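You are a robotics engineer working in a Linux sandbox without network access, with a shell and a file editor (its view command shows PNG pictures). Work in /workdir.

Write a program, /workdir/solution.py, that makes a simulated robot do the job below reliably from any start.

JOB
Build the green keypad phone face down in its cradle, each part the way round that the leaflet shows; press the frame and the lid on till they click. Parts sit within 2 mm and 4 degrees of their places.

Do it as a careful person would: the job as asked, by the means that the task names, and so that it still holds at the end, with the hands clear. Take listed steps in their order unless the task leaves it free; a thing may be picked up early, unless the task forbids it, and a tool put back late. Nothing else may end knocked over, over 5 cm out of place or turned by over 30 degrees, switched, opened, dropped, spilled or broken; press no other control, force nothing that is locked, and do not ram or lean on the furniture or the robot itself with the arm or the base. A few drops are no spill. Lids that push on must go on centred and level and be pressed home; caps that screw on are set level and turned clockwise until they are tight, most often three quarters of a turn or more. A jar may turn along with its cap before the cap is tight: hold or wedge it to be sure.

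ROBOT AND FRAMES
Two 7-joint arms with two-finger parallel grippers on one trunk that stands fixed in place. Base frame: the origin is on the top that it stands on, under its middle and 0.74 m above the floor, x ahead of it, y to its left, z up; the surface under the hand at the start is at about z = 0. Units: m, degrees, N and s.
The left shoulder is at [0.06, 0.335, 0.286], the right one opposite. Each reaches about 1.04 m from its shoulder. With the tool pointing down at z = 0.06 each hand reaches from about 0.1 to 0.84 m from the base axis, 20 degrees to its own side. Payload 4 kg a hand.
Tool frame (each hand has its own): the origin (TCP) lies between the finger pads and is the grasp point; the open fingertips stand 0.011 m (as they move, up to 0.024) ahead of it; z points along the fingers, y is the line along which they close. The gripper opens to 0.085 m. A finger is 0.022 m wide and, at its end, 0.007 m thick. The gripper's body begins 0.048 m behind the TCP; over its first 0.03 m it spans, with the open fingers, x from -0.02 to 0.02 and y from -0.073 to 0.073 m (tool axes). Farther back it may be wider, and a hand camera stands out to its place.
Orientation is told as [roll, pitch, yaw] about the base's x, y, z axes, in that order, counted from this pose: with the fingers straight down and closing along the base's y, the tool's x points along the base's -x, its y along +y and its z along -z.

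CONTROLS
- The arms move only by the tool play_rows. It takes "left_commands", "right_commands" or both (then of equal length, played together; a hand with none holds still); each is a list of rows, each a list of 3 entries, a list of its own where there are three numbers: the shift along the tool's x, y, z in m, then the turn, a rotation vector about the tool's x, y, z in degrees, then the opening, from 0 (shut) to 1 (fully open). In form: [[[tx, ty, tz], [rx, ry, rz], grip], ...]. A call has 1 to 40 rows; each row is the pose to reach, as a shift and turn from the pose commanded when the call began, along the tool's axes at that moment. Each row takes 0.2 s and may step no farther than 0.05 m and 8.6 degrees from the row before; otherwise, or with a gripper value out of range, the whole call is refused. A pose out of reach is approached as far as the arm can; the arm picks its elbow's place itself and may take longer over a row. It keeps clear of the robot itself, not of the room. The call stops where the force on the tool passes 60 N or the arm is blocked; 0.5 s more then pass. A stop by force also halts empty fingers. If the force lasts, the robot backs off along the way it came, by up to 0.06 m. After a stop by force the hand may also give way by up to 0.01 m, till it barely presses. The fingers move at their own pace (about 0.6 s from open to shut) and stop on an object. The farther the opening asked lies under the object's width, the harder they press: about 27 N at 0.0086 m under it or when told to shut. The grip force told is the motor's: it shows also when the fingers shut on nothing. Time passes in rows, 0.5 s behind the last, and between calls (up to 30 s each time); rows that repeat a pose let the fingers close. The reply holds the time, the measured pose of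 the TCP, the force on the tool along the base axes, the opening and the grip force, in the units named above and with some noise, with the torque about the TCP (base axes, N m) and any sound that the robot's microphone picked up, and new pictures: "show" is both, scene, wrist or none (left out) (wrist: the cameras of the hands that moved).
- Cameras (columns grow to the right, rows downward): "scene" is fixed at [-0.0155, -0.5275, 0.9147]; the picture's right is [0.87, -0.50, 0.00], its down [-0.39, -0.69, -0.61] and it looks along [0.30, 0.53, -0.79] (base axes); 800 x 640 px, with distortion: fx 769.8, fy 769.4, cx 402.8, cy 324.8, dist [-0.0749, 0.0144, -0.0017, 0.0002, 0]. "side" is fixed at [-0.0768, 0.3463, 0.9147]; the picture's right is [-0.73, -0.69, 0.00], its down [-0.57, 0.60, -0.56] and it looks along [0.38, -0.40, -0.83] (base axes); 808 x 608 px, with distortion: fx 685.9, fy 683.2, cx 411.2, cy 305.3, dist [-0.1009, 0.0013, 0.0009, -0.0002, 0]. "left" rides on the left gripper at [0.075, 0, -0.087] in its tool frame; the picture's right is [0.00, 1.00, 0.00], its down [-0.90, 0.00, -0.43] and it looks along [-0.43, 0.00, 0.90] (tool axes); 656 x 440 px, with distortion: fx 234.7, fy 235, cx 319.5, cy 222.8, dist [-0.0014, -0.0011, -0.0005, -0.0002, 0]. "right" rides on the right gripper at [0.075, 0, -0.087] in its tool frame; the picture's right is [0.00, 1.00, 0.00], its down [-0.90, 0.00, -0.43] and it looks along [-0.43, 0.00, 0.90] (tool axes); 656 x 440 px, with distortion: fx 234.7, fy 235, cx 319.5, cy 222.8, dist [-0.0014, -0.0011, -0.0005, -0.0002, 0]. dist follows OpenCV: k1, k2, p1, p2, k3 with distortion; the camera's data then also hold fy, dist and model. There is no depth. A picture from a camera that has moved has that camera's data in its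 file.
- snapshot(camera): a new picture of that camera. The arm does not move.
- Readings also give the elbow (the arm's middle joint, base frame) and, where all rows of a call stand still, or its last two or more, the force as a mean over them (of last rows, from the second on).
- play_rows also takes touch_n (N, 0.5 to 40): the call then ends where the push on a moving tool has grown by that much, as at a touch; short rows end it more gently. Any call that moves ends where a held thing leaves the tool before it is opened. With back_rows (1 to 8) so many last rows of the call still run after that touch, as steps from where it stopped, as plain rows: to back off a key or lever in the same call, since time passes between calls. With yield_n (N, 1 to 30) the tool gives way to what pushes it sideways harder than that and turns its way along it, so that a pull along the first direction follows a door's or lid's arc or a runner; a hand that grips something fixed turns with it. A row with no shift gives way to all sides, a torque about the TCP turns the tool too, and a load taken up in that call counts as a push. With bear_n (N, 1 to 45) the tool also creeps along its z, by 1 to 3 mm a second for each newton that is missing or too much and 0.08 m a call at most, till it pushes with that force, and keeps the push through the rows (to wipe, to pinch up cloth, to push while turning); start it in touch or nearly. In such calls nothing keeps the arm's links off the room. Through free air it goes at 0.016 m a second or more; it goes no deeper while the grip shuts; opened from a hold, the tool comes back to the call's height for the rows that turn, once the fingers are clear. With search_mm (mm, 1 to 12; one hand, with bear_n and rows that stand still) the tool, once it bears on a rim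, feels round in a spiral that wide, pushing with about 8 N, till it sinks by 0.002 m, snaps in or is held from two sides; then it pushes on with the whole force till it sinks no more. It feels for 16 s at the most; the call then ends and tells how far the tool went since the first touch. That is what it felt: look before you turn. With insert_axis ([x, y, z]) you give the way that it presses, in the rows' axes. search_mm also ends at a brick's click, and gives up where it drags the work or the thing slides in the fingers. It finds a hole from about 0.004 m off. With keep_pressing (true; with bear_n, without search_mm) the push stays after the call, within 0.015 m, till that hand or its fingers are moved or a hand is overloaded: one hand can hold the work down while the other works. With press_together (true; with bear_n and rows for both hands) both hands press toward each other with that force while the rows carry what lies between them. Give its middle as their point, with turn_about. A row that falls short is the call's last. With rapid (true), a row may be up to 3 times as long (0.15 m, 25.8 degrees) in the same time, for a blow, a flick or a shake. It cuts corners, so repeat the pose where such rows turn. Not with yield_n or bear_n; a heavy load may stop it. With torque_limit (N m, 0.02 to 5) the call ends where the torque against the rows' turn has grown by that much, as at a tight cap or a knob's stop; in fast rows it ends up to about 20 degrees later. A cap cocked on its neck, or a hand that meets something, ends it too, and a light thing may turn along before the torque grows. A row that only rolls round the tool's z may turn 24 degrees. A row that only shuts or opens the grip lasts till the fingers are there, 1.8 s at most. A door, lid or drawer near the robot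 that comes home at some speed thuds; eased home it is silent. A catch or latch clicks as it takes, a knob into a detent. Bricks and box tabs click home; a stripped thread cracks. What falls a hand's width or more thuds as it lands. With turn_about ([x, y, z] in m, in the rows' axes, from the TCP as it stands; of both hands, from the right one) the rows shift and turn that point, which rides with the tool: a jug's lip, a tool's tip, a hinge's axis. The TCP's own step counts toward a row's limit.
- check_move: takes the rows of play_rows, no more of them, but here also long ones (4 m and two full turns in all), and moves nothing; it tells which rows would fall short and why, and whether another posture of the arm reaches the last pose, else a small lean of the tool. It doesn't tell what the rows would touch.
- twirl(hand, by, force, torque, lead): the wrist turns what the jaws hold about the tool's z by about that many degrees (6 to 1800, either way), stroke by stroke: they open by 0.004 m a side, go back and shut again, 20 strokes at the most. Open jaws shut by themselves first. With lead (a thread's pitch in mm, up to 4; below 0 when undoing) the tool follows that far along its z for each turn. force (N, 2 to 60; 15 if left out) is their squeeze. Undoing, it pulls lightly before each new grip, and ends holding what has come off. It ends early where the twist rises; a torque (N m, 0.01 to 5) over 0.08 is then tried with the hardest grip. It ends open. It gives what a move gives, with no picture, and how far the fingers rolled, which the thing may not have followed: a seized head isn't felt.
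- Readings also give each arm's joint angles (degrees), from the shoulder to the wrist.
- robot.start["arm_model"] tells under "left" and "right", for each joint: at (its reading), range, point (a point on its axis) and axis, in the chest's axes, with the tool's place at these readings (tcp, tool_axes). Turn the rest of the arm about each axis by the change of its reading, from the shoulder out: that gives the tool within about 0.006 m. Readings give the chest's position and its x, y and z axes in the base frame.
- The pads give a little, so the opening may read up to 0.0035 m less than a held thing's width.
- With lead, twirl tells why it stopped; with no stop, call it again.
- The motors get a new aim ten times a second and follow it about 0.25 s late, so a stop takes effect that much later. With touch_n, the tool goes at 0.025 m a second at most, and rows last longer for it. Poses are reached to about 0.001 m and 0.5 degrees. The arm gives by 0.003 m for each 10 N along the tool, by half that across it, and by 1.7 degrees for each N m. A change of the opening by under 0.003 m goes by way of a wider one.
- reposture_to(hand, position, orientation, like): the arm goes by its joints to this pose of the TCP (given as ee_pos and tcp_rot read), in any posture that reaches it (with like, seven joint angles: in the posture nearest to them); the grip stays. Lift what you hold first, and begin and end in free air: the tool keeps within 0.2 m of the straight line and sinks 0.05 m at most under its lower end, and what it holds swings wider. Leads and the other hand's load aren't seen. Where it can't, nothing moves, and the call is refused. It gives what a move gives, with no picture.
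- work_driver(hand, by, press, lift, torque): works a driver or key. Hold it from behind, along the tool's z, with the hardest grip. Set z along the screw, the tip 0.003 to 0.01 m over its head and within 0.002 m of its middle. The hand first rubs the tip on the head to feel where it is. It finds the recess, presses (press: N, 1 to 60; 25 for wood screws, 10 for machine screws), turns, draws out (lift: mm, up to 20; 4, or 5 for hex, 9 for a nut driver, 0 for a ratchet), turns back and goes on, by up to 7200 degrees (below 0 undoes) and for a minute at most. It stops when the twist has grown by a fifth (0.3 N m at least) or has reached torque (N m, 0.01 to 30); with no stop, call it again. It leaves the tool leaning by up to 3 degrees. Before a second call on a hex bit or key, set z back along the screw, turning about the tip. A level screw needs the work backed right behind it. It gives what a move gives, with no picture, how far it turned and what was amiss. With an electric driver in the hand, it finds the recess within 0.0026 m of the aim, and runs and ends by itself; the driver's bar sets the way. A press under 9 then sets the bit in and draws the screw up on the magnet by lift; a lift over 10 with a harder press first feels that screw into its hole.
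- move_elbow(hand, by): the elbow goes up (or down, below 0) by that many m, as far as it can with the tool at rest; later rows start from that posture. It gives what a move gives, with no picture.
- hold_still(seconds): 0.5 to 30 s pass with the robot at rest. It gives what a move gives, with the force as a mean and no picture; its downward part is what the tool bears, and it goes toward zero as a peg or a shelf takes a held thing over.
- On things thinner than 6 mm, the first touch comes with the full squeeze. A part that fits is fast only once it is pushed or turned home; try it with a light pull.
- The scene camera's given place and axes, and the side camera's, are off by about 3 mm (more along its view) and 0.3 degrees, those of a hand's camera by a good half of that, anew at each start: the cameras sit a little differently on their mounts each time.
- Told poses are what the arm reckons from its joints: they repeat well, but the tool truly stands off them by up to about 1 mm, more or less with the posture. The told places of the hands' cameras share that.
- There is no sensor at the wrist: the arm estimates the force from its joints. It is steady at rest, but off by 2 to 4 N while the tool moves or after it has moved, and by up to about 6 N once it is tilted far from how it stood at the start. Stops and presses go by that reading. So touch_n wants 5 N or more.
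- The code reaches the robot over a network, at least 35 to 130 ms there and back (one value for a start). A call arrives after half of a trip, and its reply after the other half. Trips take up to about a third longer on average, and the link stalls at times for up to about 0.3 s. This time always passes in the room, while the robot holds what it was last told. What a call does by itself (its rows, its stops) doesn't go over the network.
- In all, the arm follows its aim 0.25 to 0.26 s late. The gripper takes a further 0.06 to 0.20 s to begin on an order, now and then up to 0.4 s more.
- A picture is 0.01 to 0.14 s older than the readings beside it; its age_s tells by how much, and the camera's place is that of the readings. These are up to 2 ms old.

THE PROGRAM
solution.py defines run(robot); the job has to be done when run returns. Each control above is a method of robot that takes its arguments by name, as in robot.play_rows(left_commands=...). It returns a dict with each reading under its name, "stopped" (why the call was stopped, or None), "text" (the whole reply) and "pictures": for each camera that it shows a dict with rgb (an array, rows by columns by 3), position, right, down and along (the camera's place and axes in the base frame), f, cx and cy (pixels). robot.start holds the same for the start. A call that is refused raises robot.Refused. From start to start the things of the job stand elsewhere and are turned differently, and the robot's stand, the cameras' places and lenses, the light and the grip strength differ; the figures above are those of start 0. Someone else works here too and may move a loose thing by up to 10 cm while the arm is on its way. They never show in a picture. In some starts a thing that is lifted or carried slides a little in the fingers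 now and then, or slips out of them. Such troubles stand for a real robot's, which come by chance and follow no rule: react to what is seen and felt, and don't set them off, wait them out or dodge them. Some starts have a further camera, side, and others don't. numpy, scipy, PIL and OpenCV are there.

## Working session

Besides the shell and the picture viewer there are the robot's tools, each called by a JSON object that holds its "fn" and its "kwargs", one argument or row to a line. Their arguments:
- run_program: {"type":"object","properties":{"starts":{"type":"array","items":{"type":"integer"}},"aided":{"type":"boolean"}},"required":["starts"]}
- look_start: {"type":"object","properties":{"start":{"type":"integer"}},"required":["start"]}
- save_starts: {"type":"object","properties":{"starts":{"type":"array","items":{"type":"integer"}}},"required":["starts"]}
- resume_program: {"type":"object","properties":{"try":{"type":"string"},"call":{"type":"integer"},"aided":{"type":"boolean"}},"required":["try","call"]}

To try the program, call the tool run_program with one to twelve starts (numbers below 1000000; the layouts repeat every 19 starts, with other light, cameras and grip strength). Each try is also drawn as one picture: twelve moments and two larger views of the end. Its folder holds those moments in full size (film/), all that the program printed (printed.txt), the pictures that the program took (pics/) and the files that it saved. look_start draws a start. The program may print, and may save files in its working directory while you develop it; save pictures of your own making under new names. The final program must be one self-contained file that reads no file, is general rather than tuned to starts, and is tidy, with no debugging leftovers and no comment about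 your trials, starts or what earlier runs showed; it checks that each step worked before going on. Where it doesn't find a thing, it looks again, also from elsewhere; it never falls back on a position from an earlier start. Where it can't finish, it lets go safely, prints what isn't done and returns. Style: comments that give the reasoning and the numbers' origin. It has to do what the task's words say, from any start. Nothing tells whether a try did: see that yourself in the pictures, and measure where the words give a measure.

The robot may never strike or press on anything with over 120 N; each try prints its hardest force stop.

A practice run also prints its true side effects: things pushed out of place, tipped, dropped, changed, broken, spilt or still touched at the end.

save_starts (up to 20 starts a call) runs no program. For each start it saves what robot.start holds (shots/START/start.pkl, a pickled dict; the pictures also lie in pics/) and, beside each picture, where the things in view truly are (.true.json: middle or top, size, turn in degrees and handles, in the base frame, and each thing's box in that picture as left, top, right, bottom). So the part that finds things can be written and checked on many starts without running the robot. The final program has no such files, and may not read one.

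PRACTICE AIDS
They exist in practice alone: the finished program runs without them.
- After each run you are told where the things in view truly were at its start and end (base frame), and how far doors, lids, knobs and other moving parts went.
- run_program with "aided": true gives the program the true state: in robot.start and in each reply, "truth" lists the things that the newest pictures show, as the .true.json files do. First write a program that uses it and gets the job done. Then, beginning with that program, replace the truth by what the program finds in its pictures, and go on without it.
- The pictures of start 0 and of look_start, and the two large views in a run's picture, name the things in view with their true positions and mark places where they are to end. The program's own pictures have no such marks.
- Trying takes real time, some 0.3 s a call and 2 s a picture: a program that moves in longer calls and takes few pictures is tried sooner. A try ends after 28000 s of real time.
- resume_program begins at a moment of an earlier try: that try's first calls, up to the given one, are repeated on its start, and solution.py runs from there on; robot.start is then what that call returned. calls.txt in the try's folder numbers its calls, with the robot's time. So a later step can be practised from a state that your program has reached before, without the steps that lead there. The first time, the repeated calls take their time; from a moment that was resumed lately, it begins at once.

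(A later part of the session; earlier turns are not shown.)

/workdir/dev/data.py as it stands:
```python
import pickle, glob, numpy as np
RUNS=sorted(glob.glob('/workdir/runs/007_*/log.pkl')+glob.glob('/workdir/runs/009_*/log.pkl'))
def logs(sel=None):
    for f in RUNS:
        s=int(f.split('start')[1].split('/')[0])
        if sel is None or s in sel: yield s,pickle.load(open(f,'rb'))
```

```bash
cd /workdir && cat src/30_vision.py
```

```text
# ------------------------------------------------------------------ finding things in the hand cameras

FULL_OPENING = 85.0
# A hand camera's told place in the tool frame; its axes are the picture's right, its down and the line of sight.
TOLD_MOUNT = shift(75, 0, -87.5) @ turn(y=-25.5) @ turn(z=90)
MAT_COLOUR = np.array([92.0, 120.0, 112.0])   # the mat in neutral light; each camera is balanced to it


def tip_reach(opening):
    """How far the fingertips stand ahead of the TCP: they swing on 57 mm links (fitted to touches on a plate)."""
    return 24.4 - 57.15 + np.sqrt(57.15 ** 2 - (opening / 2 - 5.5) ** 2)


def colour_gain(pictures):
    """What to multiply a camera's colours by. The mat is the commonest greenish surface above the fingers."""
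    pixels = np.vstack([picture["rgb"][:250].reshape(-1, 3) for picture in pictures]) + 4.0
    red, blue = np.log(pixels[:, 0] / pixels[:, 1]), np.log(pixels[:, 2] / pixels[:, 1])
    on_mat = (-0.5 < red) & (red < -0.12) & (-0.25 < blue) & (blue < 0.12) & (pixels[:, 1] > 45)
    return MAT_COLOUR / (np.median(pixels[on_mat], axis=0) - 4) if on_mat.any() else np.ones(3)


def corners(xs, ys, zs):
    return np.array(list(itertools.product(xs, ys, zs)), float)


def sample(image, pixels):
    pixels = pixels.astype(np.float32)
    return cv2.remap(image, pixels[..., 0], pixels[..., 1], cv2.INTER_LINEAR, borderMode=cv2.BORDER_REPLICATE)


class View:
    """One picture of a hand camera with the pose of its hand."""

    def __init__(self, picture, tool, opening, mount, gain):
        self.picture, self.tool = picture, tool
        self.camera = tool @ mount
        self.image = cv2.GaussianBlur((picture["rgb"] * gain).astype(np.float32), (0, 0), 0.6)
        # In logarithms shade changes only the lightness; the 20 keeps the grain of dark pixels down.
        red, green, blue = np.moveaxis(np.log(self.image + 20), 2, 0)
        self.colour = (red + green + blue) / 3, red - green, blue - (red + green) / 2
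        self.maps = {}
        self.hidden = np.zeros(red.shape, np.uint8)
        self.hide_hand(opening)

    def project(self, points):
        x, y, depth = np.moveaxis(apply(np.linalg.inv(self.camera), points), -1, 0)
        x, y = x / np.maximum(depth, 1), y / np.maximum(depth, 1)
        k1, k2, p1, p2, k3 = self.picture.get("dist", np.zeros(5))
        r2 = np.minimum(x * x + y * y, 4)
        stretch = 1 + r2 * (k1 + r2 * (k2 + r2 * k3))
        column = (x * stretch + 2 * p1 * x * y + p2 * (r2 + 2 * x * x)) * self.picture["f"]
        row = (y * stretch + 2 * p2 * x * y + p1 * (r2 + 2 * y * y)) * self.picture.get("fy", self.picture["f"])
        return np.stack([column + self.picture["cx"], row + self.picture["cy"]], axis=-1)

    def frame_edge(self, pose, points, tangents, normals):
        """Where edge samples lie in the picture, and the directions along and outward there."""
        pixels, ahead, outside = (self.project(apply(pose, points + 0.1 * step)) for step in (0, tangents, normals))
        lengthwise = (ahead - pixels) / (np.linalg.norm(ahead - pixels, axis=1, keepdims=True) + 1e-9)
        across = lengthwise[:, ::-1] * (-1, 1)
        return pixels, lengthwise, across * np.sign(((outside - pixels) * across).sum(axis=1, keepdims=True))

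    def hull(self, pose, points):
        """A mask of what a convex solid covers in the picture."""
        mask = np.zeros_like(self.hidden)
        pixels = np.clip(self.project(apply(pose, points)), -5000, 5000)
        return cv2.fillConvexPoly(mask, cv2.convexHull(np.round(pixels).astype(np.int32)), 1)

    def hide_hand(self, opening):
        half, tip = opening / 2, tip_reach(opening)
        solids = [corners((-20, 20), (-34, 34), (-70, -48))]
        for sign in (1, -1):
            pad = corners((-11.5, 11.5), (sign * half, sign * (half + 8)), (tip - 38, tip))
            knuckle = corners((-15, 15), (sign * (half + 4), sign * (half + 24)), (tip - 52, tip - 30))
            root = corners((-20, 20), (sign * 24, sign * 66), (-62, -56))
            solids += [pad, np.vstack([knuckle, corners((-9, 9), (sign * (half + 10),), (tip - 8,))]),
                       np.vstack([knuckle, root])]
        for solid in solids:
            self.hidden |= self.hull(self.tool, solid)

    def without(self, *things):
        """The same view with these things (model, pose) counted as being in the way."""
        view = copy.copy(self)
        for model, pose in things:
            solid = [(*point, z) for point in model.body.outline for z in (0, model.height)]
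            view.hidden = view.hidden | self.hull(pose, solid)
        return view

    def sees(self, pixels, margin=1):
        hidden = cv2.dilate(self.hidden, np.ones((2 * margin + 1,) * 2, np.uint8))
        hidden = cv2.copyMakeBorder(hidden[4:-4, 4:-4], 4, 4, 4, 4, cv2.BORDER_CONSTANT, value=1)
        return sample(hidden, pixels[None] if pixels.ndim == 2 else pixels).reshape(pixels.shape[:-1]) == 0

    def unlike(self, paint, pixels):
        """For each pixel: 0 where the colour is this paint's, rising to 1 where it is clearly another."""
        if paint not in self.maps:
            distance = sum(((channel - np.clip(channel, *limits)) / slack) ** 2
                           for channel, limits, slack in zip(self.colour, PAINTS[paint], SLACK))
            self.maps[paint] = np.round(255 * distance / (1 + distance)).astype(np.uint8)   # bytes save memory
        return sample(self.maps[paint], pixels) / np.float32(255)


def grid(pose, count, step):
    """Points in a pose's xy plane, count steps each way from its origin."""
    ticks = np.arange(-count, count + 1) * step
    us, vs = np.meshgrid(ticks, ticks, indexing="ij")
    return apply(pose, np.stack([us, vs, np.zeros_like(us)], axis=-1))


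def paint_maps(views, points, paints):
    """How unlike each paint the points look, as a mean over the views that show them; 0.5 where none does."""
    pixels = [view.project(points) for view in views]
    shown = [view.sees(spots).astype(np.float32) for view, spots in zip(views, pixels)]
    return {paint: (sum(seen * view.unlike(paint, spots) for view, spots, seen in zip(views, pixels, shown))
                    + 0.005) / (sum(shown) + 0.01) for paint in paints}


def search(model, views, guess, reach, angles, step, allowed=None):
    """Slide and turn the model's probes in the plane of the guess; the best misfit (0 to 1) and its pose."""
    pad = int((np.hypot(model.length, model.width) / 2 + 4) / step) + 1
    count = int(reach / step)
    points = grid(guess @ shift(z=model.body.top), count + pad, step)
    maps = {}
    for paint, unlike in paint_maps(views, points, {group[0] for group in model.probes}).items():
        maps[paint, True], maps[paint, False] = unlike, 1 - unlike
    size = 2 * count + 1
    barred = np.zeros((size, size), np.float32)
    if allowed:
        barred += ~allowed(points[pad:-pad, pad:-pad])
    best = np.inf, guess
    for angle in angles:
        rotation = turn(z=angle)
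        total = barred.copy()
        for paint, wanted, spots in model.probes:
            cells = np.round(spots @ rotation[:2, :2].T / step).astype(int) + pad
            misfit = sum(maps[paint, wanted][i:i + size, j:j + size] for i, j in cells) / len(cells)
            total += misfit ** 2 / len(model.probes)   # squared, so that no group can be made up for by the others
        i, j = np.unravel_index(total.argmin(), total.shape)
        if total[i, j] < best[0] ** 2:
            best = float(total[i, j]) ** 0.5, guess @ shift((i - count) * step, (j - count) * step) @ rotation
    return best


def find_patches(views, paint, plane, reach, step):
    """Compact patches of a paint in a pose's xy plane: the pose of each (its y along the longer side) and its sides."""
    count = int(reach / step)
    unlike = paint_maps(views, grid(plane, count, step), [paint])[paint]
    mask = cv2.morphologyEx((unlike < 0.4).astype(np.uint8), cv2.MORPH_OPEN, np.ones((3, 3)))
    for contour in cv2.findContours(mask.T.copy(), cv2.RETR_EXTERNAL, cv2.CHAIN_APPROX_NONE)[0]:
        middle, size, angle = cv2.minAreaRect(contour)
        if cv2.contourArea(cv2.convexHull(contour)) > 0.6 * size[0] * size[1]:
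            place = shift(*(np.array(middle) - count) * step) @ turn(z=angle + 90 * (size[0] > size[1]))
            yield plane @ place, *(np.sort(size) + 1) * step


def find_tumbled(part, view, plane, reach, step, slack):
    """Pose and sides of each patch that may be a small part on its back or side: of its body's paint, as large as a
    face that it can stand on (or up to slack larger), and sharply set off all round, which a shadow is not."""
    sizes = part.length, part.width, part.height
    faces = [(a, b) for a, b, c in itertools.permutations(sizes) if a <= b and c < 4 * a]
    for pose, short, long in find_patches([view], part.body.paint, plane, reach, step):
        if any(0.7 * a < short < a + slack and 0.7 * b < long < b + slack for a, b in faces):
            # With well rounded corners the same outline serves for a disc and for a block.
            points, normals = along(box(-short / 2, short / 2, -long / 2, long / 2, 0.45 * short), 1.5)
            rings = np.pad([points - 1.5 * normals, points + 2.5 * normals], ((0, 0), (0, 0), (0, 1)))
            inner, outer = sample(np.dstack(view.colour), view.project(apply(pose, rings))) / SLACK
            if np.percentile(np.linalg.norm(inner - outer, axis=1), 30) > 2:
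                yield pose, short, long


def match_edges(edges, pose, view, reach):
    """Look across each visible edge sample for the picture's edge, up to reach pixels off.

    Returns the samples (model frame), their normals in the picture, the pixels found, a weight (0: none found) and
    whether each has to show: the outline of a dark body may be lost in shadow."""
    pixels, tangent, normal = view.frame_edge(pose, edges.top, edges.tangent, edges.normal)
    # Where a wall shows, its top, its foot and its shadow lie side by side and cannot be told apart.
    wall = ((view.project(apply(pose, edges.low)) - pixels) * normal).sum(axis=1)
    offsets = np.arange(-reach - 2, reach + 2.01, 0.5)
    line = pixels[:, None] + offsets[:, None] * normal[:, None]
    profile = sum(sample(view.image, line + side * tangent[:, None]) for side in (-0.8, 0, 0.8)) / 3
    slope = np.linalg.norm(profile[:, 2:] - profile[:, :-2], axis=2)[:, 2:-2]   # at offsets[3:-3]
    # Crossing outward, the inside paint has to end or the outside paint has to begin.
    change = np.zeros_like(slope)
    for paints, sign in ((edges.inside, 1), (edges.outside, -1)):
        for paint in set(paints) - {""}:
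            unlike = view.unlike(paint, line[paints == paint])
            change[paints == paint] += sign * (unlike[:, 6:] - unlike[:, :-6])
    peaks = (slope[:, 1:-1] >= slope[:, :-2]) & (slope[:, 1:-1] > slope[:, 2:])
    sharpness = slope - cv2.erode(slope, np.ones((1, 9), np.uint8))   # a shadow's rim is soft
    merit = peaks * sharpness[:, 1:-1] ** 0.75 * np.clip(change[:, 1:-1] + 0.3, 0, 0.8)
    merit *= np.exp(-0.5 * (offsets[4:-4] / reach) ** 2)
    at, rows = merit.argmax(axis=1), np.arange(len(pixels))
    before, peak, after = (slope[rows, at + k] for k in range(3))
    offset = offsets[4 + at] + 0.25 * (before - after) / np.minimum(before - 2 * peak + after, -1e-6)
    weight = np.clip((peak - 3) / 12, 0, 1) * np.clip(change[rows, at + 1] * 2 + 0.3, 0, 1) * peaks[rows, at]
    used = view.sees(pixels, 3) & (wall < 0.5) & ~(edges.narrow & (reach > 2))
    plain = (edges.inside != "dark") | (edges.outside != "")
    return [column[used] for column in (edges.top, normal, pixels + offset[:, None] * normal, weight, plain)]


def nudged(pose, step):
    return pose @ shift(*step[:3]) @ turn(*step[3:])


def fit(edges, views, pose, spread, prior=None, rough=4):
    """Bring the edges onto the pictures' edges, from a pose that is up to rough pixels off. The pose is also drawn
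    toward the prior one (else the first), with this spread along and about its own axes.

    Returns the pose and the share of the visible edge that was found there."""
    prior, spread = pose if prior is None else prior, np.array(spread, float)
    for reach in (rough, rough, 3, 2, 2):
        tolerance = reach if reach > 2 else 1.0
        matches = [(view, *match_edges(edges, pose, view, reach)) for view in views]
        weight, plain = (np.concatenate([match[index] for match in matches]) for index in (4, 5))
        if weight[plain].sum() < 8:
            return pose, 0.0

        def misses(pose):
            return np.concatenate([((view.project(apply(pose, points)) - found) * normal).sum(axis=1)
                                   for view, points, normal, found, _, _ in matches])

        for _ in range(3):
            miss = misses(pose)
            slopes = np.array([(misses(nudged(pose, step)) - miss) / 0.01 for step in np.eye(6) * 0.01]).T
            trust = weight * np.clip(1 - (miss / tolerance) ** 2, 0, 1) ** 2
            # Neighbouring samples err alike: a picture counts as 20 measurements, each good to 0.25 pixels.
            trust *= 20 * len(views) / len(miss) / 0.25 ** 2
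            drift = between(prior, pose)
            drift = np.r_[drift[:3, 3], rotvec(drift)]
            system = slopes.T @ (slopes * trust[:, None]) + np.diag(spread ** -2)
            pose = nudged(pose, np.linalg.solve(system, -slopes.T @ (trust * miss) - drift / spread ** 2))
    return pose, float(np.mean(((abs(misses(pose)) < 0.8) & (weight > 0.1))[plain]))


def best_fit(edges, views, starts, spread, rough):
    """The best supported fit from several starts. A second round takes up the fine edges that the first passed by."""
    best = starts[0], 0.0
    for start in starts:
        first = fit(edges, views, start, spread, rough=rough)
        best = max(best, first, fit(edges, views, first[0], spread, rough=3), key=lambda found: found[1])
        if best[1] > 0.9:
            break
    return best


def find_mount(views):
    """The camera's true place on its hand, from views with the fingers wide open.

    The hand stands still in its camera's pictures, so in their mean it is sharp against a blur. Five of its edges
    on each side (tool frame, dark on the inside) are slid until they lie on the strongest contrast."""
    tip, samples = tip_reach(FULL_OPENING), []
    for side in (1, -1):
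        y = side * FULL_OPENING / 2
        for start, end, outward in (
                ((-10, y, tip - 26), (-10, y, tip - 5), (-1, 0, 0)),                            # pad's far edge
                ((-6, y, tip - 0.3), (6, y, tip - 0.3), (0, 0, 1)),                             # its tip
                ((11, y + 2 * side, tip - 34), (11, y + 2 * side, tip - 4), (0, side, 0)),      # rubber on metal
                ((11, y + 3 * side, tip - 36.8), (11, y + 6 * side, tip - 36.8), (0, 0, 1)),    # metal's rear end
                ((10.8, 9 * side, -48.8), (10.8, 14 * side, -48.8), (0, 0, 1))):                # the body's front
            samples += [(point, np.subtract(end, start) / 100, outward) for point in np.linspace(start, end, 10)]
    points, tangents, normals = map(np.array, zip(*samples))
    view, grey = views[0], np.mean([view.image.mean(axis=2) for view in views], axis=0)
    across = view.frame_edge(view.tool, points, tangents, normals)[2]
    offset = np.zeros(3)
    for step in (0.55, 0.12, 0.03):   # the first grid spans 5.5 mm each way, over three times the usual error
        trials = offset + corners(*[np.arange(-10, 11) * step] * 3)
        pixels = view.project(apply(view.tool, points + trials[:, None]))
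        contrast = sample(grey, pixels + 0.8 * across) - sample(grey, pixels - 0.8 * across)
        offset = trials[(np.sign(contrast) * np.sqrt(abs(contrast))).mean(axis=1).argmax()]
    return shift(*-offset) @ TOLD_MOUNT


def find_leaflet(views, cradle):
    """The leaflet's foot as the line x = a + b y: mat or a parts board lie before it and paper behind it."""
    ys = cradle[1, 3] + np.arange(-200, 201, 8)
    xs = cradle[0, 3] + np.arange(60, 300, 2)
    points = corners(xs, ys, [0]).reshape(len(xs), len(ys), 3)
    paper = []
    for view in views:
        pixels = view.project(points)
        paper.append(np.where(view.sees(pixels), 1 - view.unlike("paper", pixels), 0.0))
    paper = np.max(paper, axis=0).astype(np.float32)
    begins = np.zeros_like(paper)
    begins[4:-4] = sum(paper[4 + k:len(xs) - 4 + k] - paper[4 - k:len(xs) - 4 - k] for k in (1, 2, 3, 4)) / 4
    columns = np.broadcast_to(np.arange(len(ys)), paper.shape)
    lines = []
    for slope in np.arange(-0.3, 0.301, 0.01):
        rows = np.arange(len(xs))[:, None] + slope * (ys - cradle[1, 3]) / 2
        score = sample(begins, np.stack([columns, rows], axis=-1)).mean(axis=1)
        lines.append((score.max(), xs[score.argmax()] - slope * cradle[1, 3], slope))
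    return max(lines)
```

```bash
cd /workdir && cat src/40_arm.py; ls dev runs | tr '\n' ' '
```

```text
# ------------------------------------------------------------------ the arms

DOWN = turn(y=180)               # the tool with its fingers straight down
PAD_HALF_WIDTH = 11.0
CARRY_HEIGHT = 38.0              # of fingertips and load: the open phone, the tallest thing on the way, is 30 mm high
UPPER_ARM, FOREARM, WRIST_TO_TCP = 421.0, 314.0, 310.0   # distances between the joints of arm_model
SHOULDER = {"left": np.array([60.0, 335.0, 286.0]), "right": np.array([60.0, -335.0, 286.0])}
OUTWARD = {"left": 1.0, "right": -1.0}

# Balls (x, y, z, radius; tool frame) that cover fingers, knuckles, body, wrist and cameras.
HAND_BALLS = np.array([
    [0, 0, 12, 15], [0, 38, 2, 16], [0, -38, 2, 16], [0, 40, -22, 22], [0, -40, -22, 22], [0, 45, -60, 28],
    [0, -45, -60, 28], [0, 0, -95, 45], [0, 0, -145, 45], [0, 0, -200, 46], [0, 0, -255, 46], [0, 0, -310, 50],
    [78, 0, -98, 30], [55, 25, -170, 30], [55, -25, -170, 30], [-50, 0, -120, 28]], float)
# Capsules (end, end, radius) round the two arm bases and the trunk's foot, plate and pole. They include the distance
# at which the robot stops by itself.
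ROBOT_BODY = [((60, 332, 0), (60, 332, 290), 57), ((60, -332, 0), (60, -332, 290), 57), ((0, 0, 0), (0, 0, 20), 52),
              ((-90, 0, 95), (50, 0, 95), 35), ((0, 0, 100), (-170, 0, 900), 20)]
# The other arm's upper arm, as it stands when it is parked.
PARKED = {"left": (SHOULDER["right"], (130, -458, 680), 52), "right": (SHOULDER["left"], (130, 458, 680), 52)}
NO_LOAD = np.zeros((0, 3))


def tips_height(pose, opening, load=NO_LOAD):
    """The height of the lowest corner of the fingertips, and of a load (points in the tool's frame)."""
    tips = corners((-PAD_HALF_WIDTH, PAD_HALF_WIDTH), (-opening / 2, opening / 2), (tip_reach(opening),))
    return apply(pose, np.vstack([tips, load]))[:, 2].min()


def posture(side, pose, swivel):
    """Span from shoulder to wrist, bend and twist of the wrist, and balls that cover hand and forearm.

    swivel is how far the elbow leans outward from its highest place."""
    wrist = apply(pose, [0, 0, -WRIST_TO_TCP])
    span = norm(wrist - SHOULDER[side])
    line = (wrist - SHOULDER[side]) / span
    foot = np.clip((UPPER_ARM ** 2 - FOREARM ** 2 + span ** 2) / (2 * span), 0, UPPER_ARM - 1)
    up = np.array([0, 0, 1.0]) - line * line[2]
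    up /= norm(up)
    lean = np.radians(swivel)
    off_line = up * np.cos(lean) + np.cross(up, line) * OUTWARD[side] * np.sin(lean)
    elbow = SHOULDER[side] + foot * line + np.sqrt(UPPER_ARM ** 2 - foot ** 2) * off_line
    forearm = (wrist - elbow) / norm(wrist - elbow)
    tool_y, tool_z = pose[:3, 1], pose[:3, 2]
    hinge = np.cross(tool_z, forearm)
    bend = np.degrees(np.arctan2(norm(hinge), forearm @ tool_z))
    twist = np.degrees(np.arctan2(np.cross(hinge, tool_y) @ tool_z, hinge @ tool_y))
    centres = np.vstack([apply(pose, HAND_BALLS[:, :3]), np.linspace(elbow, wrist, 5)])
    return span, bend, twist, centres, np.r_[HAND_BALLS[:, 3], [48.0] * 5]


def straight(start, goal, step, turn_step=8.0, extra_turns=0):
    """Poses from start to goal: a straight line, the heading turning evenly (by extra full turns if asked)."""
    swing = wrap(heading(goal) - heading(start))
    rest = rotvec(between(turn(z=swing) @ start, goal))
    swing += 360 * extra_turns
    way = goal[:3, 3] - start[:3, 3]
    count = int(np.ceil(max(1, norm(way) / step, (abs(swing) + norm(rest)) / turn_step)))
    poses = []
    for share in np.arange(1, count + 1) / count:
        pose = turn(z=swing * share) @ start @ turn(*(rest * share))
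        pose[:3, 3] = start[:3, 3] + way * share
        poses.append(pose)
    return poses


def arc(side, start, goal, extra_turns=0):
    """Like straight, but the wrist swings round the shoulder, so that it never comes nearer than at the ends."""
    def wrist_spot(pose):
        x, y, _ = apply(pose, [0, 0, -WRIST_TO_TCP]) - SHOULDER[side]
        return complex(x, y)

    first, last = np.log(wrist_spot(start)), np.log(wrist_spot(goal))
    for step in (36.0, 28.0, 20.0, 12.0):
        poses = straight(start, goal, step, step * 2 / 9, extra_turns)
        for index, pose in enumerate(poses, 1):
            offset = np.exp(first + (last - first) * index / len(poses)) - wrist_spot(pose)
            pose[:2, 3] += offset.real, offset.imag
        if max(norm(b[:3, 3] - a[:3, 3]) for a, b in zip([start] + poses, poses)) < 45:   # a row may step 50 mm
            break
    return poses


def upright(pose):
    """The pose with the same wrist spot, heading and height whose fingers point straight down."""
    x, y, _ = apply(pose, [0, 0, -WRIST_TO_TCP])
    return shift(x, y, pose[2, 3]) @ turn(z=heading(pose)) @ DOWN


class Room:
    """What the arms must keep off: the robot's own body and the leaflet."""

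    def __init__(self):
        # The leaflet's foot is the line x = a + b y. Until it is seen it is taken to stand close.
        self.leaflet_foot = (450.0, 0.0)

    def clearance(self, side, centres, radii):
        gaps = []
        for start, end, radius in ROBOT_BODY + [PARKED[side]]:
            start, axis = np.array(start, float), np.subtract(end, start)
            share = np.clip((centres - start) @ axis / (axis @ axis), 0, 1)
            gaps.append(np.linalg.norm(centres - start - share[:, None] * axis, axis=1) - radius)
        # The leaflet's face leans back by 30 degrees.
        a, b = self.leaflet_foot
        gaps.append((a + b * centres[:, 1] - centres[:, 0]) * 0.866 + centres[:, 2] * 0.5)
        return float((np.array(gaps) - radii).min())

    def margin(self, side, pose, load=NO_LOAD, twist_limit=165):
        """The least spare (mm or degrees) to any limit of the arm or to an obstacle; below 0 the pose is barred."""
        best = -np.inf
        for swivel in (10, 30):
            span, bend, twist, centres, radii = posture(side, pose, swivel)
            # Things on the table are up to 25 mm high; only the fingers (the first five balls) go down among them.
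            over_table = (centres[:, 2] - radii)[5:].min() - 25
            clear = self.clearance(side, np.vstack([centres, apply(pose, load)]), np.r_[radii, np.zeros(len(load))]) - 5
            # The elbow's range of 2 to 145 degrees allows spans of 243 to 735 mm.
            joints = span - 250, 724 - span, 2 * (110 - bend), 2 * (bend - 6), 2 * (twist_limit - abs(twist))
            best = max(best, min(over_table, clear, *joints))
        return best

    def routes(self, side, start, goal, twist, opening, load=NO_LOAD, height=CARRY_HEIGHT):
        """A few ways, each with its margin: first the clear ones, the plainest ahead, then those that are tight.
        Fingertips and load cross at the height asked, or else at one that clears the table."""
        def raised(pose, z):
            return shift(z=max(0.0, z - tips_height(pose, opening, load))) @ pose

        def at_hub(y):   # open space in front of the trunk, where the hand can turn
            return lambda pose: shift(330, y * OUTWARD[side], pose[2, 3]) @ turn(z=heading(pose)) @ DOWN

        def margin(poses):   # the twist on the way depends on where the elbow is, which the robot knows better
            return min(self.margin(side, pose, load, np.inf) for pose in poses)

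        tight, enough = [], min(margin([start, goal]) - 3, 10)
        heights = dict.fromkeys((height, 150.0, CARRY_HEIGHT))
        for z, hubs, uprightly in itertools.product(heights, ([], [at_hub(30)], [at_hub(-170)]), (0, 1)):
            ends = [start, raised(start, z)], [goal, raised(goal, z)]
            for detour, end in itertools.product([upright] * uprightly + hubs, ends):
                end.append(raised(detour(end[-1]), z))
            stops = ends[0] + ends[1][::-1]
            ways = []
            for extra in (0, 1, -1):
                poses = [pose for index, (a, b) in enumerate(zip(stops, stops[1:]), 1) if not np.allclose(a, b)
                         for pose in arc(side, a, b, extra * (index == len(ends[0])))] or [goal]
                twists = np.unwrap([twist] + [posture(side, pose, 20)[2] for pose in poses], period=360)
                ways.append((abs(twists[-1]), poses))
            # The last joint cannot pass +-175 degrees, so only one sense of turning ends inside its range.
            poses = min(ways, key=lambda way: way[0])[1]
            spare = margin(poses)
            if spare >= enough:
                yield poses, spare
            elif spare > min(enough, 0) - 12:   # the balls are about so much larger than the hand
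                tight.append((poses, spare))
        yield from sorted(tight, key=lambda way: -way[1])


class Arm:
    def __init__(self, robot, side, room):
        self.robot, self.side, self.room = robot, side, room
        self.mount, self.gain = TOLD_MOUNT, None  # the camera's true place and its colour balance, once measured
        self.parked = False
        self.opening = FULL_OPENING               # as asked
        self.heard = ""
        self.read(robot.start)
        self.aim = self.pose.copy()               # the commanded pose, from which rows count

    def read(self, reply):
        roll, pitch, yaw = reply[self.side + "_tcp_rot"]
        place = shift(*np.multiply(reply[self.side + "_ee_pos"], 1000))
        self.pose = place @ turn(z=yaw) @ turn(y=pitch) @ turn(x=roll) @ DOWN
        self.width = reply[self.side + "_gripper_width"] * 1000
        self.squeeze = reply[self.side + "_finger_force"]
        self.force = np.array(reply[self.side + "_force"])
        self.joints = reply[self.side + "_joint angles"]
        self.heard += str(reply.get("heard") or "")
        self.reply = reply

    def ask(self, control, **arguments):
        try:
            return control(**arguments)
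        except self.robot.Refused as refusal:
            raise OutOfReach(f"the robot refused a move ({refusal})") from None

    def holds(self):
        return self.squeeze > 3 and self.width > max(2, self.opening)

    def rows(self, poses):
        grip = float(np.clip(self.opening / FULL_OPENING, 0, 1))
        rows, turned = [], np.zeros(3)
        for step in (between(self.aim, pose) for pose in poses):
            # Past half a turn a rotation vector flips, which the robot would take for a swing the other way round.
            short = rotvec(step)
            turned = min(short, short * (1 - 360 / max(norm(short), 1e-6)), key=lambda either: norm(either - turned))
            rows.append([(step[:3, 3] / 1000).tolist(), turned.tolist(), grip])
        return {self.side + "_commands": rows}

    def reaches(self, poses):
        """Whether the robot expects to get through these poses. It checks 40 at the most, but they may be far apart."""
        fewer = poses[::-1][::len(poses) // 40 + 1][::-1]
        return "fall short" not in self.ask(self.robot.check_move, **self.rows(fewer))["text"]

    def send(self, poses, **options):
        self.read(self.ask(self.robot.play_rows, **self.rows(poses), show="none", **options))
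        self.aim = self.pose.copy() if self.reply["stopped"] or "bear_n" in options else poses[-1]
        return self.reply["stopped"]

    def misses(self, distance, angle):
        miss = between(self.aim, self.pose)
        return norm(miss[:3, 3]) > distance or norm(rotvec(miss)) > angle

    def play(self, poses):
        """Go through the poses in free air."""
        self.parked, loaded = False, self.holds()
        # The pose is checked every 18 rows, about a third of a turn.
        for first in range(0, len(poses), 18):
            stopped = self.send(poses[first:first + 18])
            if stopped or self.misses(20, 6):
                break
        if not stopped and self.misses(1.3, 0.8):   # after a fast swing the arm may still be catching up
            stopped = self.send([self.aim] * 2)
        if not stopped and self.misses(1.3, 0.8) and not self.misses(20, 6):
            # Rows are relative, so an aim that was taken from a reading drifts off on a long way.
            self.aim = self.pose.copy()
            stopped = self.send(straight(self.aim, poses[-1], 10) + poses[-1:])
        if loaded and not self.holds():
            raise Trouble("the part has slipped out of the fingers")
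        if "left the tool" in str(stopped):   # fingers that were only pressed against something report that too
            nearest = min(range(len(poses)), key=lambda index: norm(between(self.pose, poses[index])[:3, 3]))
            self.play(straight(self.aim, poses[nearest], 10) + poses[nearest + 1:])
        elif stopped or self.misses(4, 2.5):
            self.aim = self.pose.copy()
            raise OutOfReach(f"the {self.side} hand did not get to its pose ({stopped or 'the arm fell short'})")

    def feel(self, goal, step=1.0, force=6.0):
        """Go toward the goal until something is touched; tells whether it was. The force reading wanders by 4 N."""
        self.parked = False
        return bool(self.send(straight(self.aim, goal, step)[-40:], touch_n=force))

    def move(self, goal, step=30.0):
        self.play(straight(self.aim, goal, step))

    def rise(self, height, step=10.0):
        self.move(shift(z=height) @ self.aim, step)

    def settle(self, goal, tolerance=0.35):
        """Come down onto a pose until it is met closely. The joints stick, so the hand lands some 0.3 mm off and
        ignores small corrections: it has to lift and land anew."""
        for _ in range(5):
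            over = shift(z=3) @ goal
            self.play(straight(self.aim, over, 10) + [over, goal, goal])
            miss = self.pose[:3, 3] - goal[:3, 3]
            if norm(miss * (1, 1, 0.7)) < tolerance:
                return
            self.aim = shift(*miss / 2) @ self.aim   # part of a miss comes back each time

    def set_opening(self, opening):
        self.opening = opening
        self.send([self.aim] * 2)

    def freest(self, poses):
        """The first of these poses with 5 mm to spare, else the one with the most."""
        return max(poses, key=lambda pose: min(self.room.margin(self.side, pose), 5))

    def travel(self, goal, **options):
        """Take the first route that the robot expects to get through. Failing that the plainest is tried all the
        same: the arm may lag on the way and still arrive, and it keeps clear of the robot by itself."""
        twist, opening = self.joints[6] * OUTWARD[self.side], min(self.opening, self.width)
        doubtful = []
        for poses, _ in self.room.routes(self.side, self.aim, goal, twist, opening, **options):
            if self.reaches(poses):
                return self.play(poses)
            doubtful.append(poses)
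        if not doubtful:
            raise OutOfReach(f"there is no way for the {self.side} hand to its pose")
        return self.play(doubtful[0])

    def contorted(self):
        """Whether shoulder or wrist is bent over backward; the joints beside them would then soon meet their ends."""
        return self.joints[1] < 0 or self.joints[5] < 0

    def park(self):
        """Swing out to the side with the elbow up, which leaves the whole table to the other arm."""
        if self.parked:
            return
        place, yaw = np.array([150, 720 * OUTWARD[self.side], 200]), -103 * OUTWARD[self.side]
        try:
            self.travel(shift(*place) @ turn(z=yaw) @ DOWN, height=140)
        except OutOfReach:
            if tips_height(self.pose, self.width) < 100:   # too low to go on by the joints, where the tool may sink
                raise
        if self.contorted() or norm(self.pose[:3, 3] - place) > 5:
            self.read(self.ask(self.robot.reposture_to, hand=self.side, position=(place / 1000).tolist(),
                               orientation=[0, 0, yaw], like=[-77, 20, 0, 104, 0, 57, 0]))
            self.aim = self.pose.copy()
        self.read(self.ask(self.robot.move_elbow, hand=self.side, by=0.3))
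        self.parked = True

    def snapshot(self):
        """A picture with the pose and the opening that it was taken at."""
        return self.robot.snapshot(camera=self.side)["pictures"][self.side], self.pose, self.width

    def look(self):
        return View(*self.snapshot(), self.mount, self.gain)

    def calibrate(self, snapshots):
        """Colour balance and mount of the camera, from pictures of the mat with the fingers wide open."""
        self.gain = colour_gain([picture for picture, _, _ in snapshots])
        self.mount = find_mount([View(*snapshot, TOLD_MOUNT, self.gain) for snapshot in snapshots])
dev: ba.py base.py c1.py c2.py cal1.py col.py collect.py data.py e1.py e2.py e3.py e4.py e5.py ed.py f1.py f2.py f3.py g1.py g2.py g3.py g4.py g5.py g6.py g7.py g8.py h1.py h2.py hook.py k1.py k2.py k3.py k4.py kin0.py lib.py lint.py m1.py m2.py m3.py m4.py m5.py mc.py meas.py mkset.py n1.py p1.py q1.py q2.py q3.py q4.py q5.py q6.py r1.py r2.py r3.py r4.py r5.py r6.py r7.py r8.py r9.py rep.py s1.py salv.py short.py slim.py t1.py v1.py v2.py v3.py w1.py w2.py w3.py x_dragtest.py x_drop.py x_flip.py x_grip.py x_pocket.py  runs: 002_start0 003_start0 004_start0 005_start0 006_start12 007_start1 007_start12 007_start15 007_start18 007_start4 007_start8 008_start12 008_start4 009_start0 009_start10 009_start14 009_start17 009_start23 009_start31 009_start5 009_start9 028_start11 028_start3 028_start6 029_start11 029_start3 029_start6 030_start210 030_start211 030_start212 030_start213 030_start214 030_start215 030_start216 030_start217 030_start218 030_start219 030_start220 030_start221 033_start215 034_start215 034_start221 034_start300 034_start310 034_start316 034_start319 035_start221 035_start300 035_start310 035_start316 035_start319 037_start400 037_start401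 038_start1003 038_start402 038_start403 038_start404 038_start405 038_start406 039_start408 039_start411 039_start414 039_start430 039_start433 039_start452 040_start414 041_start414 042_start500 042_start501 042_start502 042_start503 042_start504 043_start600 043_start601 043_start602 043_start603 043_start604 043_start605 044_start606 044_start607 044_start608 044_start609 044_start610 044_start611 
```

```bash
cd /workdir && cat dev/rep.py dev/m2.py dev/lib.py | head -120; python dev/rep.py 042_start504 earpiece | head -70; cat runs/042_start504/printed.txt | head -30
```

```text
from lib import *
np.set_printoptions(formatter={'float':lambda x:'%.1f'%x})
BY={m.name:n for n,m in MODELS.items()}
def load(run):
    return pickle.load(open(glob.glob('/workdir/runs/%s*/log.pkl'%run)[0],'rb'))
def tp(t): return shift(*np.array(t['centre'][:2])*1000,t['foot_top_z'][0]*1000)@turn(z=t['yaw']+(0 if t['name']=='earpiece' else 90))
def view(V,i):
    p=V[i][0]
    if 'png' in p: p=dict(p,rgb=cv2.imdecode(np.frombuffer(p['png'],np.uint8),1))
    return View(p,*V[i][1:5])
if __name__=='__main__':
  for run in sys.argv[1].split(','):
    L,V=load(run); print('==',run)
    for e in L:
        if e['kind']=='note' and (len(sys.argv)<3 or any(a in e['part'] or a==e['tag'] for a in sys.argv[2:])):
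            n=BY.get(e['part']); t=e['truth'].get(n); s=''
            if t: T=tp(t); st=next(x for x in STEPS if x.part.name==e['part']); sy=st.symmetry or 1; T=T@turn(z=sy*round(wrap(heading(e['pose'])-heading(T))/sy)); s='%s z %d-%d t%s'%(d6(T,e['pose']),round(t['foot_top_z'][0]*1000),round(t['foot_top_z'][1]*1000),t.get('tilt'))
            else: s=str(np.r_[e['pose'][:3,3],rotvec(e['pose'])])
            if e['tag']=='held': s+=' in tool %s'%between(e['tool'],e['pose'])[:3,3]
            if e['tag'] in('over','down','seated'):
                st=next(x for x in STEPS if x.part.name==e['part']); s+=' seat %s'%d6(e['cradle']@e['built'][st.base.name]@st.seat,e['pose'])
            print(e['n'],e['side'][0],'%-7s'%e['tag'],e['part'][-6:],'%.2f %.2f'%(e['a'],e['b']),s)
        elif e['kind']=='call' and len(sys.argv)<3 and (e['reply']['stopped'] and 'touch_n' not in e['kw'] or 'heard' in e['reply']): print(e['n'],'   stop:',str(e['reply']['stopped'])[:80],e['reply'].get('heard'))
from rep import *
# usage: run:call[:tag] ...   draws the notes' views
ims=[]
for a in sys.argv[1:]:
    r,n,*tag=a.split(':'); L,V=load(r)
    for e in L:
        if e['kind']=='note' and e['n']==int(n) and (not tag or e['tag']==tag[0]):
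            m=CRADLE if e['part']=='cradle' else MODELS[BY[e['part']]]
            for i in e['views']: ims.append(draw(view(V,i),[(m,e['pose'])],int(__import__("os").environ.get("S",400)),'%s %s %s %.2f'%(r[-7:],n,e['tag'],e['b'])))
sheet(ims,'out/a.png',min(3,len(ims)))
import sys,glob,pickle,time
sys.path.insert(0,'/workdir/dev')
src=''.join(open(f).read() for f in sorted(glob.glob('/workdir/src/*.py')))
open('/tmp/sol_all.py','w').write(src)
exec(compile(src,'/tmp/sol_all.py','exec'))
from data import logs
np.set_printoptions(precision=2,suppress=True,linewidth=200)
MODELS={'front shell':SHELL,'earpiece':EARPIECE,'small display':DISPLAY,'rubber keypad':KEYPAD,'logic board':LOGIC_BOARD,'middle frame':FRAME,'vibration motor':MOTOR,'square camera':CAMERA,'round loudspeaker':LOUDSPEAKER,'slim battery':BATTERY,'battery lid':LID}
def tpose(t): return shift(*(np.array(t['centre'])*1000-[0,0,t['size'][2]*500]))@turn(z=t['yaw']+90) if t['foot_top_z'][0]!=0.015 else shift(*np.array(t['centre'][:2])*1000,15)@turn(z=t['yaw']+90)
def d6(a,b): d=between(a,b); return np.r_[d[:3,3],rotvec(d)]
def mkviews(log,mounts=True):
    g={s:colour_gain([l['pic'] for l in log if l['side']==s and l['tag'].startswith('survey')]) for s in ('left','right')}
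    M={s:find_mount([View(l['pic'],l['pose'],l['w'],TOLD_MOUNT,g[s]) for l in log if l['side']==s and l['tag'].startswith('survey')]) if mounts else TOLD_MOUNT for s in g}
    for l in log: l['view']=View(l['pic'],l['pose'],l['w'],M[l['side']],g[l['side']]); l['mount']=M[l['side']]
    return log
def save(fn,im): cv2.imwrite(fn,np.ascontiguousarray(im[:,:,::-1]))
def sheet(ims,fn,c=4):
    H=max(i.shape[0] for i in ims); W=max(i.shape[1] for i in ims)
    ims=[np.pad(i,((0,H-i.shape[0]),(0,W-i.shape[1]),(0,0))) for i in ims]
    while len(ims)%c: ims.append(np.zeros_like(ims[0]))
    save(fn,np.vstack([np.hstack(ims[i:i+c]) for i in range(0,len(ims),c)]))
def draw(view,things,size=400,label='',centre=None,half=None):
    m,p=things[0]; px=view.project(apply(p,np.vstack([m.edges.top,m.edges.low])))
    px=np.clip(px,0,[656,440])
    c=(px.min(0)+px.max(0))/2 if centre is None else np.array(centre); h=half or np.ptp(px,axis=0).max()/2+10; k=size/(2*h)
    M=np.array([[k,0,size/2-k*c[0]],[0,k,size/2-k*c[1]]])
    im=np.clip(255*(np.clip(view.image,0,255)/255)**0.75,0,255).astype(np.uint8)
    im=cv2.warpAffine(im,M,(size,size),flags=cv2.INTER_CUBIC)
    hid=cv2.warpAffine(view.hidden,M,(size,size),flags=cv2.INTER_NEAREST); im[cv2.morphologyEx(hid,cv2.MORPH_GRADIENT,np.ones((2,2),np.uint8))>0]=(255,0,255)
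    for m,p in things:
        P,N,F,W,_=match_edges(m.edges,p,view,2); q=view.project(apply(p,P))
        for a,f,w,n in zip(q,F,W,N):
            ok=w>0.1 and abs((a-f)@n)<0.8
            cv2.circle(im,tuple(np.round((M[:,:2]@a+M[:,2])*16).astype(int)),14,(0,255,0) if ok else (255,0,0),-1,cv2.LINE_AA,4)
    cv2.putText(im,label,(3,14),0,0.45,(255,255,0),1,cv2.LINE_AA)
    return im
== 042_start504
29 l survey  rpiece 0.13 0.00 [-1.9 2.2 0.0 0.0 0.0 39.0] z 15-18 t0
84 r survey  rpiece 0.14 0.00 [2.0 -1.0 0.0 0.0 0.0 -13.5] z 15-18 t0
169 r measure rpiece 0.08 1.00 [0.6 0.5 -0.7 0.0 -0.0 -0.5] z 15-18 t0
175 r measure rpiece 0.06 1.00 [1.5 0.3 1.1 -0.0 -0.1 -0.6] z 15-18 t0
179 r last    rpiece 0.00 1.00 [1.4 0.0 1.0 -0.0 -0.2 -0.7] z 15-18 t0
181 r ground  rpiece -8.14 0.00 [1.4 0.0 1.0 -0.0 -0.2 -0.7] z 15-18 t0
185 r closed  rpiece 9.20 30.10 [0.6 0.1 -0.1 -0.0 -0.1 0.2] z 15-20 t4
187 r held    rpiece 0.00 1.00 [-0.6 0.2 0.7 0.0 0.1 0.1] z 39-43 t3 in tool [0.4 0.0 22.9]
191 r drop    rpiece 0.00 0.00 [-1.7 -27.6 37.0 -5.3 33.0 17.2] z 14-17 t180
191 r trouble rpiece 0.00 0.00 [-9.7 23.9 56.4 -22.7 145.6 6.9] z 14-17 t180
225 l survey  rpiece 0.00 0.00 [236.2 -123.7 -4.0 0.0 0.0 -72.0] z 14-17 t180
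231 l measure rpiece 0.60 0.00 [233.1 -121.0 -10.0 0.0 0.0 -49.5] z 14-17 t180
231 l measure rpiece 0.37 0.62 [-282.8 65.7 4.5 -0.0 -0.0 9.7] z 14-17 t180
234 l outline rpiece 14.13 4.34 [-230.1 86.2 6.7 0.0 0.0 -77.7] z 14-17 t180
238 l survey  rpiece 0.00 0.00 [-150.9 108.5 -4.0 0.0 0.0 8.5] z 14-17 t180
244 l measure rpiece 0.56 0.43 [-154.8 118.6 -2.9 -0.0 -0.1 -1.5] z 14-17 t180
244 l measure rpiece 0.39 0.00 [-87.2 51.5 10.0 0.0 0.0 23.5] z 14-17 t180
247 l survey  rpiece 0.00 0.00 [368.4 173.7 -4.0 0.0 0.0 18.0] z 14-17 t180
254 l measure rpiece 0.70 0.00 [365.7 172.9 -2.0 0.0 0.0 10.5] z 14-17 t180
254 l measure rpiece 0.38 0.00 [252.8 175.9 14.0 0.0 0.0 -4.5] z 14-17 t180
284 r survey  rpiece 0.00 0.00 [165.5 -85.1 -4.0 0.0 0.0 -81.0] z 14-17 t180
290 r measure rpiece 0.57 0.26 [149.9 -88.0 -14.4 0.0 0.0 -85.6] z 14-17 t180
290 r measure rpiece 0.38 0.55 [-273.3 82.1 14.2 -0.0 0.1 15.0] z 14-17 t180
293 r survey  rpiece 0.00 0.00 [50.3 -157.4 8.0 0.0 0.0 33.0] z 14-17 t180
299 r measure rpiece 0.35 0.54 [44.7 -173.7 -9.7 -0.0 0.0 27.8] z 14-17 t180
299 r measure rpiece 0.35 0.55 [41.7 -175.1 0.2 0.0 0.0 23.1] z 14-17 t180
302 r survey  rpiece 0.00 0.00 [239.3 -80.6 -4.0 0.0 0.0 -72.0] z 14-17 t180
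308 r measure rpiece 0.56 0.29 [229.2 -74.8 -7.6 0.0 -0.0 -52.9] z 14-17 t180
308 r measure rpiece 0.36 0.55 [280.6 -62.4 9.1 -0.0 0.0 -9.3] z 14-17 t180
339 l survey  rpiece 0.00 0.00 [360.4 195.5 -4.0 0.0 0.0 18.0] z 14-17 t180
346 l measure rpiece 0.68 0.00 [355.7 196.2 -6.0 0.0 0.0 25.5] z 14-17 t180
346 l measure rpiece 0.38 0.00 [251.3 175.5 14.0 0.0 0.0 25.5] z 14-17 t180
349 l survey  rpiece 0.00 0.00 [46.3 -177.1 -14.0 0.0 0.0 33.0] z 14-17 t180
357 l measure rpiece 0.34 0.52 [37.6 -173.5 1.5 -0.0 0.0 21.5] z 14-17 t180
357 l measure rpiece 0.39 0.00 [52.9 -98.6 -2.0 0.0 0.0 85.5] z 14-17 t180
360 l survey  rpiece 0.00 0.00 [-252.3 90.5 -14.0 0.0 0.0 -42.0] z 14-17 t180
368 l measure rpiece 0.62 0.17 [-238.0 92.3 -7.1 0.0 -0.0 -63.0] z 14-17 t180
368 l measure rpiece 0.33 0.26 [-295.4 66.2 -18.4 -0.0 -0.0 -2.9] z 14-17 t180
371 l trouble rpiece 0.00 0.00 [308.7 -139.8 31.5 -64.4 -167.9 -0.1] z 14-17 t180
402 r survey  rpiece 0.00 0.00 [-167.6 -150.7 -14.0 0.0 0.0 85.5] z 14-17 t180
408 r measure rpiece 0.38 0.48 [152.2 142.7 4.4 0.0 0.0 -82.6] z 14-17 t180
408 r measure rpiece 0.32 0.43 [-149.3 -165.7 17.9 -0.0 -0.0 4.9] z 14-17 t180
411 r survey  rpiece 0.00 0.00 [-43.9 177.9 -14.0 0.0 0.0 -19.5] z 14-17 t180
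417 r measure rpiece 0.32 0.58 [-44.8 173.2 -9.1 0.1 -0.0 12.5] z 14-17 t180
417 r measure rpiece 0.31 0.64 [-40.8 175.3 -10.5 0.0 0.0 35.8] z 14-17 t180
420 r survey  rpiece 0.00 0.00 [-284.6 78.7 -14.0 0.0 0.0 -64.5] z 14-17 t180
432 l measure rpiece 0.40 0.37 [-284.0 73.9 -13.2 0.0 -0.0 -79.7] z 14-17 t180
432 l measure rpiece 0.35 0.50 [-280.8 68.2 4.6 -0.0 -0.0 -82.5] z 14-17 t180
462 r survey  rpiece 0.00 0.00 [235.3 -123.5 -4.0 0.0 0.0 -72.0] z 14-17 t180
468 r measure rpiece 0.60 0.00 [235.1 -120.6 -10.0 0.0 0.0 -49.5] z 14-17 t180
468 r measure rpiece 0.34 0.48 [-286.0 67.0 -6.5 0.0 -0.0 8.7] z 14-17 t180
471 r outline rpiece 13.93 4.00 [-229.4 86.9 6.7 0.0 0.0 -89.8] z 14-17 t180
474 r survey  rpiece 0.00 0.00 [-303.1 70.0 -14.0 0.0 0.0 -19.5] z 14-17 t180
488 l measure rpiece 0.45 0.25 [-287.8 65.8 -4.1 0.0 -0.0 -37.8] z 14-17 t180
488 l measure rpiece 0.32 0.48 [-289.4 67.5 -12.3 -0.0 0.0 -4.1] z 14-17 t180
491 l survey  rpiece 0.00 0.00 [-248.1 127.3 -14.0 0.0 0.0 3.0] z 14-17 t180
499 l measure rpiece 0.60 0.00 [-249.3 124.4 10.0 0.0 0.0 -19.5] z 14-17 t180
499 l measure rpiece 0.35 0.50 [-284.5 66.7 -7.1 0.0 -0.0 86.2] z 14-17 t180
535 r survey  rpiece 0.00 0.00 [170.7 -84.1 -4.0 0.0 0.0 -79.1] z 14-17 t180
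541 r measure rpiece 0.60 0.29 [-167.3 91.8 -8.3 0.0 0.0 84.5] z 14-17 t180
541 r measure rpiece 0.36 0.48 [-274.9 80.9 11.9 -0.0 -0.0 16.1] z 14-17 t180
544 r survey  rpiece 0.00 0.00 [48.1 -158.1 8.0 0.0 0.0 33.0] z 14-17 t180
550 r measure rpiece 0.48 0.43 [38.0 -168.8 2.1 0.0 -0.0 24.8] z 14-17 t180
550 r measure rpiece 0.42 0.00 [33.1 -78.5 -6.0 0.0 0.0 -49.5] z 14-17 t180
553 r survey  rpiece 0.00 0.00 [354.5 215.6 -4.0 0.0 0.0 9.9] z 14-17 t180
563 l measure rpiece 0.70 0.00 [353.7 199.9 -10.0 0.0 0.0 2.4] z 14-17 t180
563 l measure rpiece 0.38 0.00 [253.0 178.1 14.0 0.0 0.0 17.4] z 14-17 t180
566 l trouble rpiece 0.00 0.00 [-312.3 -154.5 40.5 83.4 -159.4 0.1] z 14-17 t180
597 r survey  rpiece 0.00 0.00 [-390.1 -153.0 -4.0 0.0 0.0 -76.8] z 14-17 t180
Trying again: dropped front shell.
The front shell leaves no room for the fingers.
The front shell leaves no room for the fingers.
Trying again: dropped earpiece.
Trying again: the earpiece is not to be found.
Trying again: the earpiece is not to be found.
Trying again: the earpiece is not to be found.
Trying again: the earpiece is not to be found.
Trying again: the earpiece is not to be found.
Trying again: the earpiece is not to be found.
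Trying again: the fingers met something on the way down to the earpiece.
Trying again: the earpiece is not to be found.
Trying again: the earpiece is not to be found.
GAVE UP the earpiece could not be put in
Trying again: dropped display.
Trying again: the display did not go home.
Trying again: the fingers closed to 33.2 mm on the display.
Trying again: the display did not go home.
Trying again: the display did not go home.
Trying again: the display did not go home.
Trying again: the display did not go home.
Trying again: the display did not go home.
Trying again: the display did not go home.
Trying again: the display did not go home.
GAVE UP the display could not be put in
Trying again: dropped keypad.
Trying again: dropped logic board.
Trying again: the logic board did not go home.
Trying again: the fingers closed to 22.9 mm on the logic board.
Trying again: the logic board did not go home.Traceback (most recent call last):
  File "/workdir/dev/rep.py", line 22, in <module>
    print(e['n'],e['side'][0],'%-7s'%e['tag'],e['part'][-6:],'%.2f %.2f'%(e['a'],e['b']),s)
    ~~~~~^^^^^^^^^^^^^^^^^^^^^^^^^^^^^^^^^^^^^^^^^^^^^^^^^^^^^^^^^^^^^^^^^^^^^^^^^^^^^^^^^^
BrokenPipeError: [Errno 32] Broken pipe
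```

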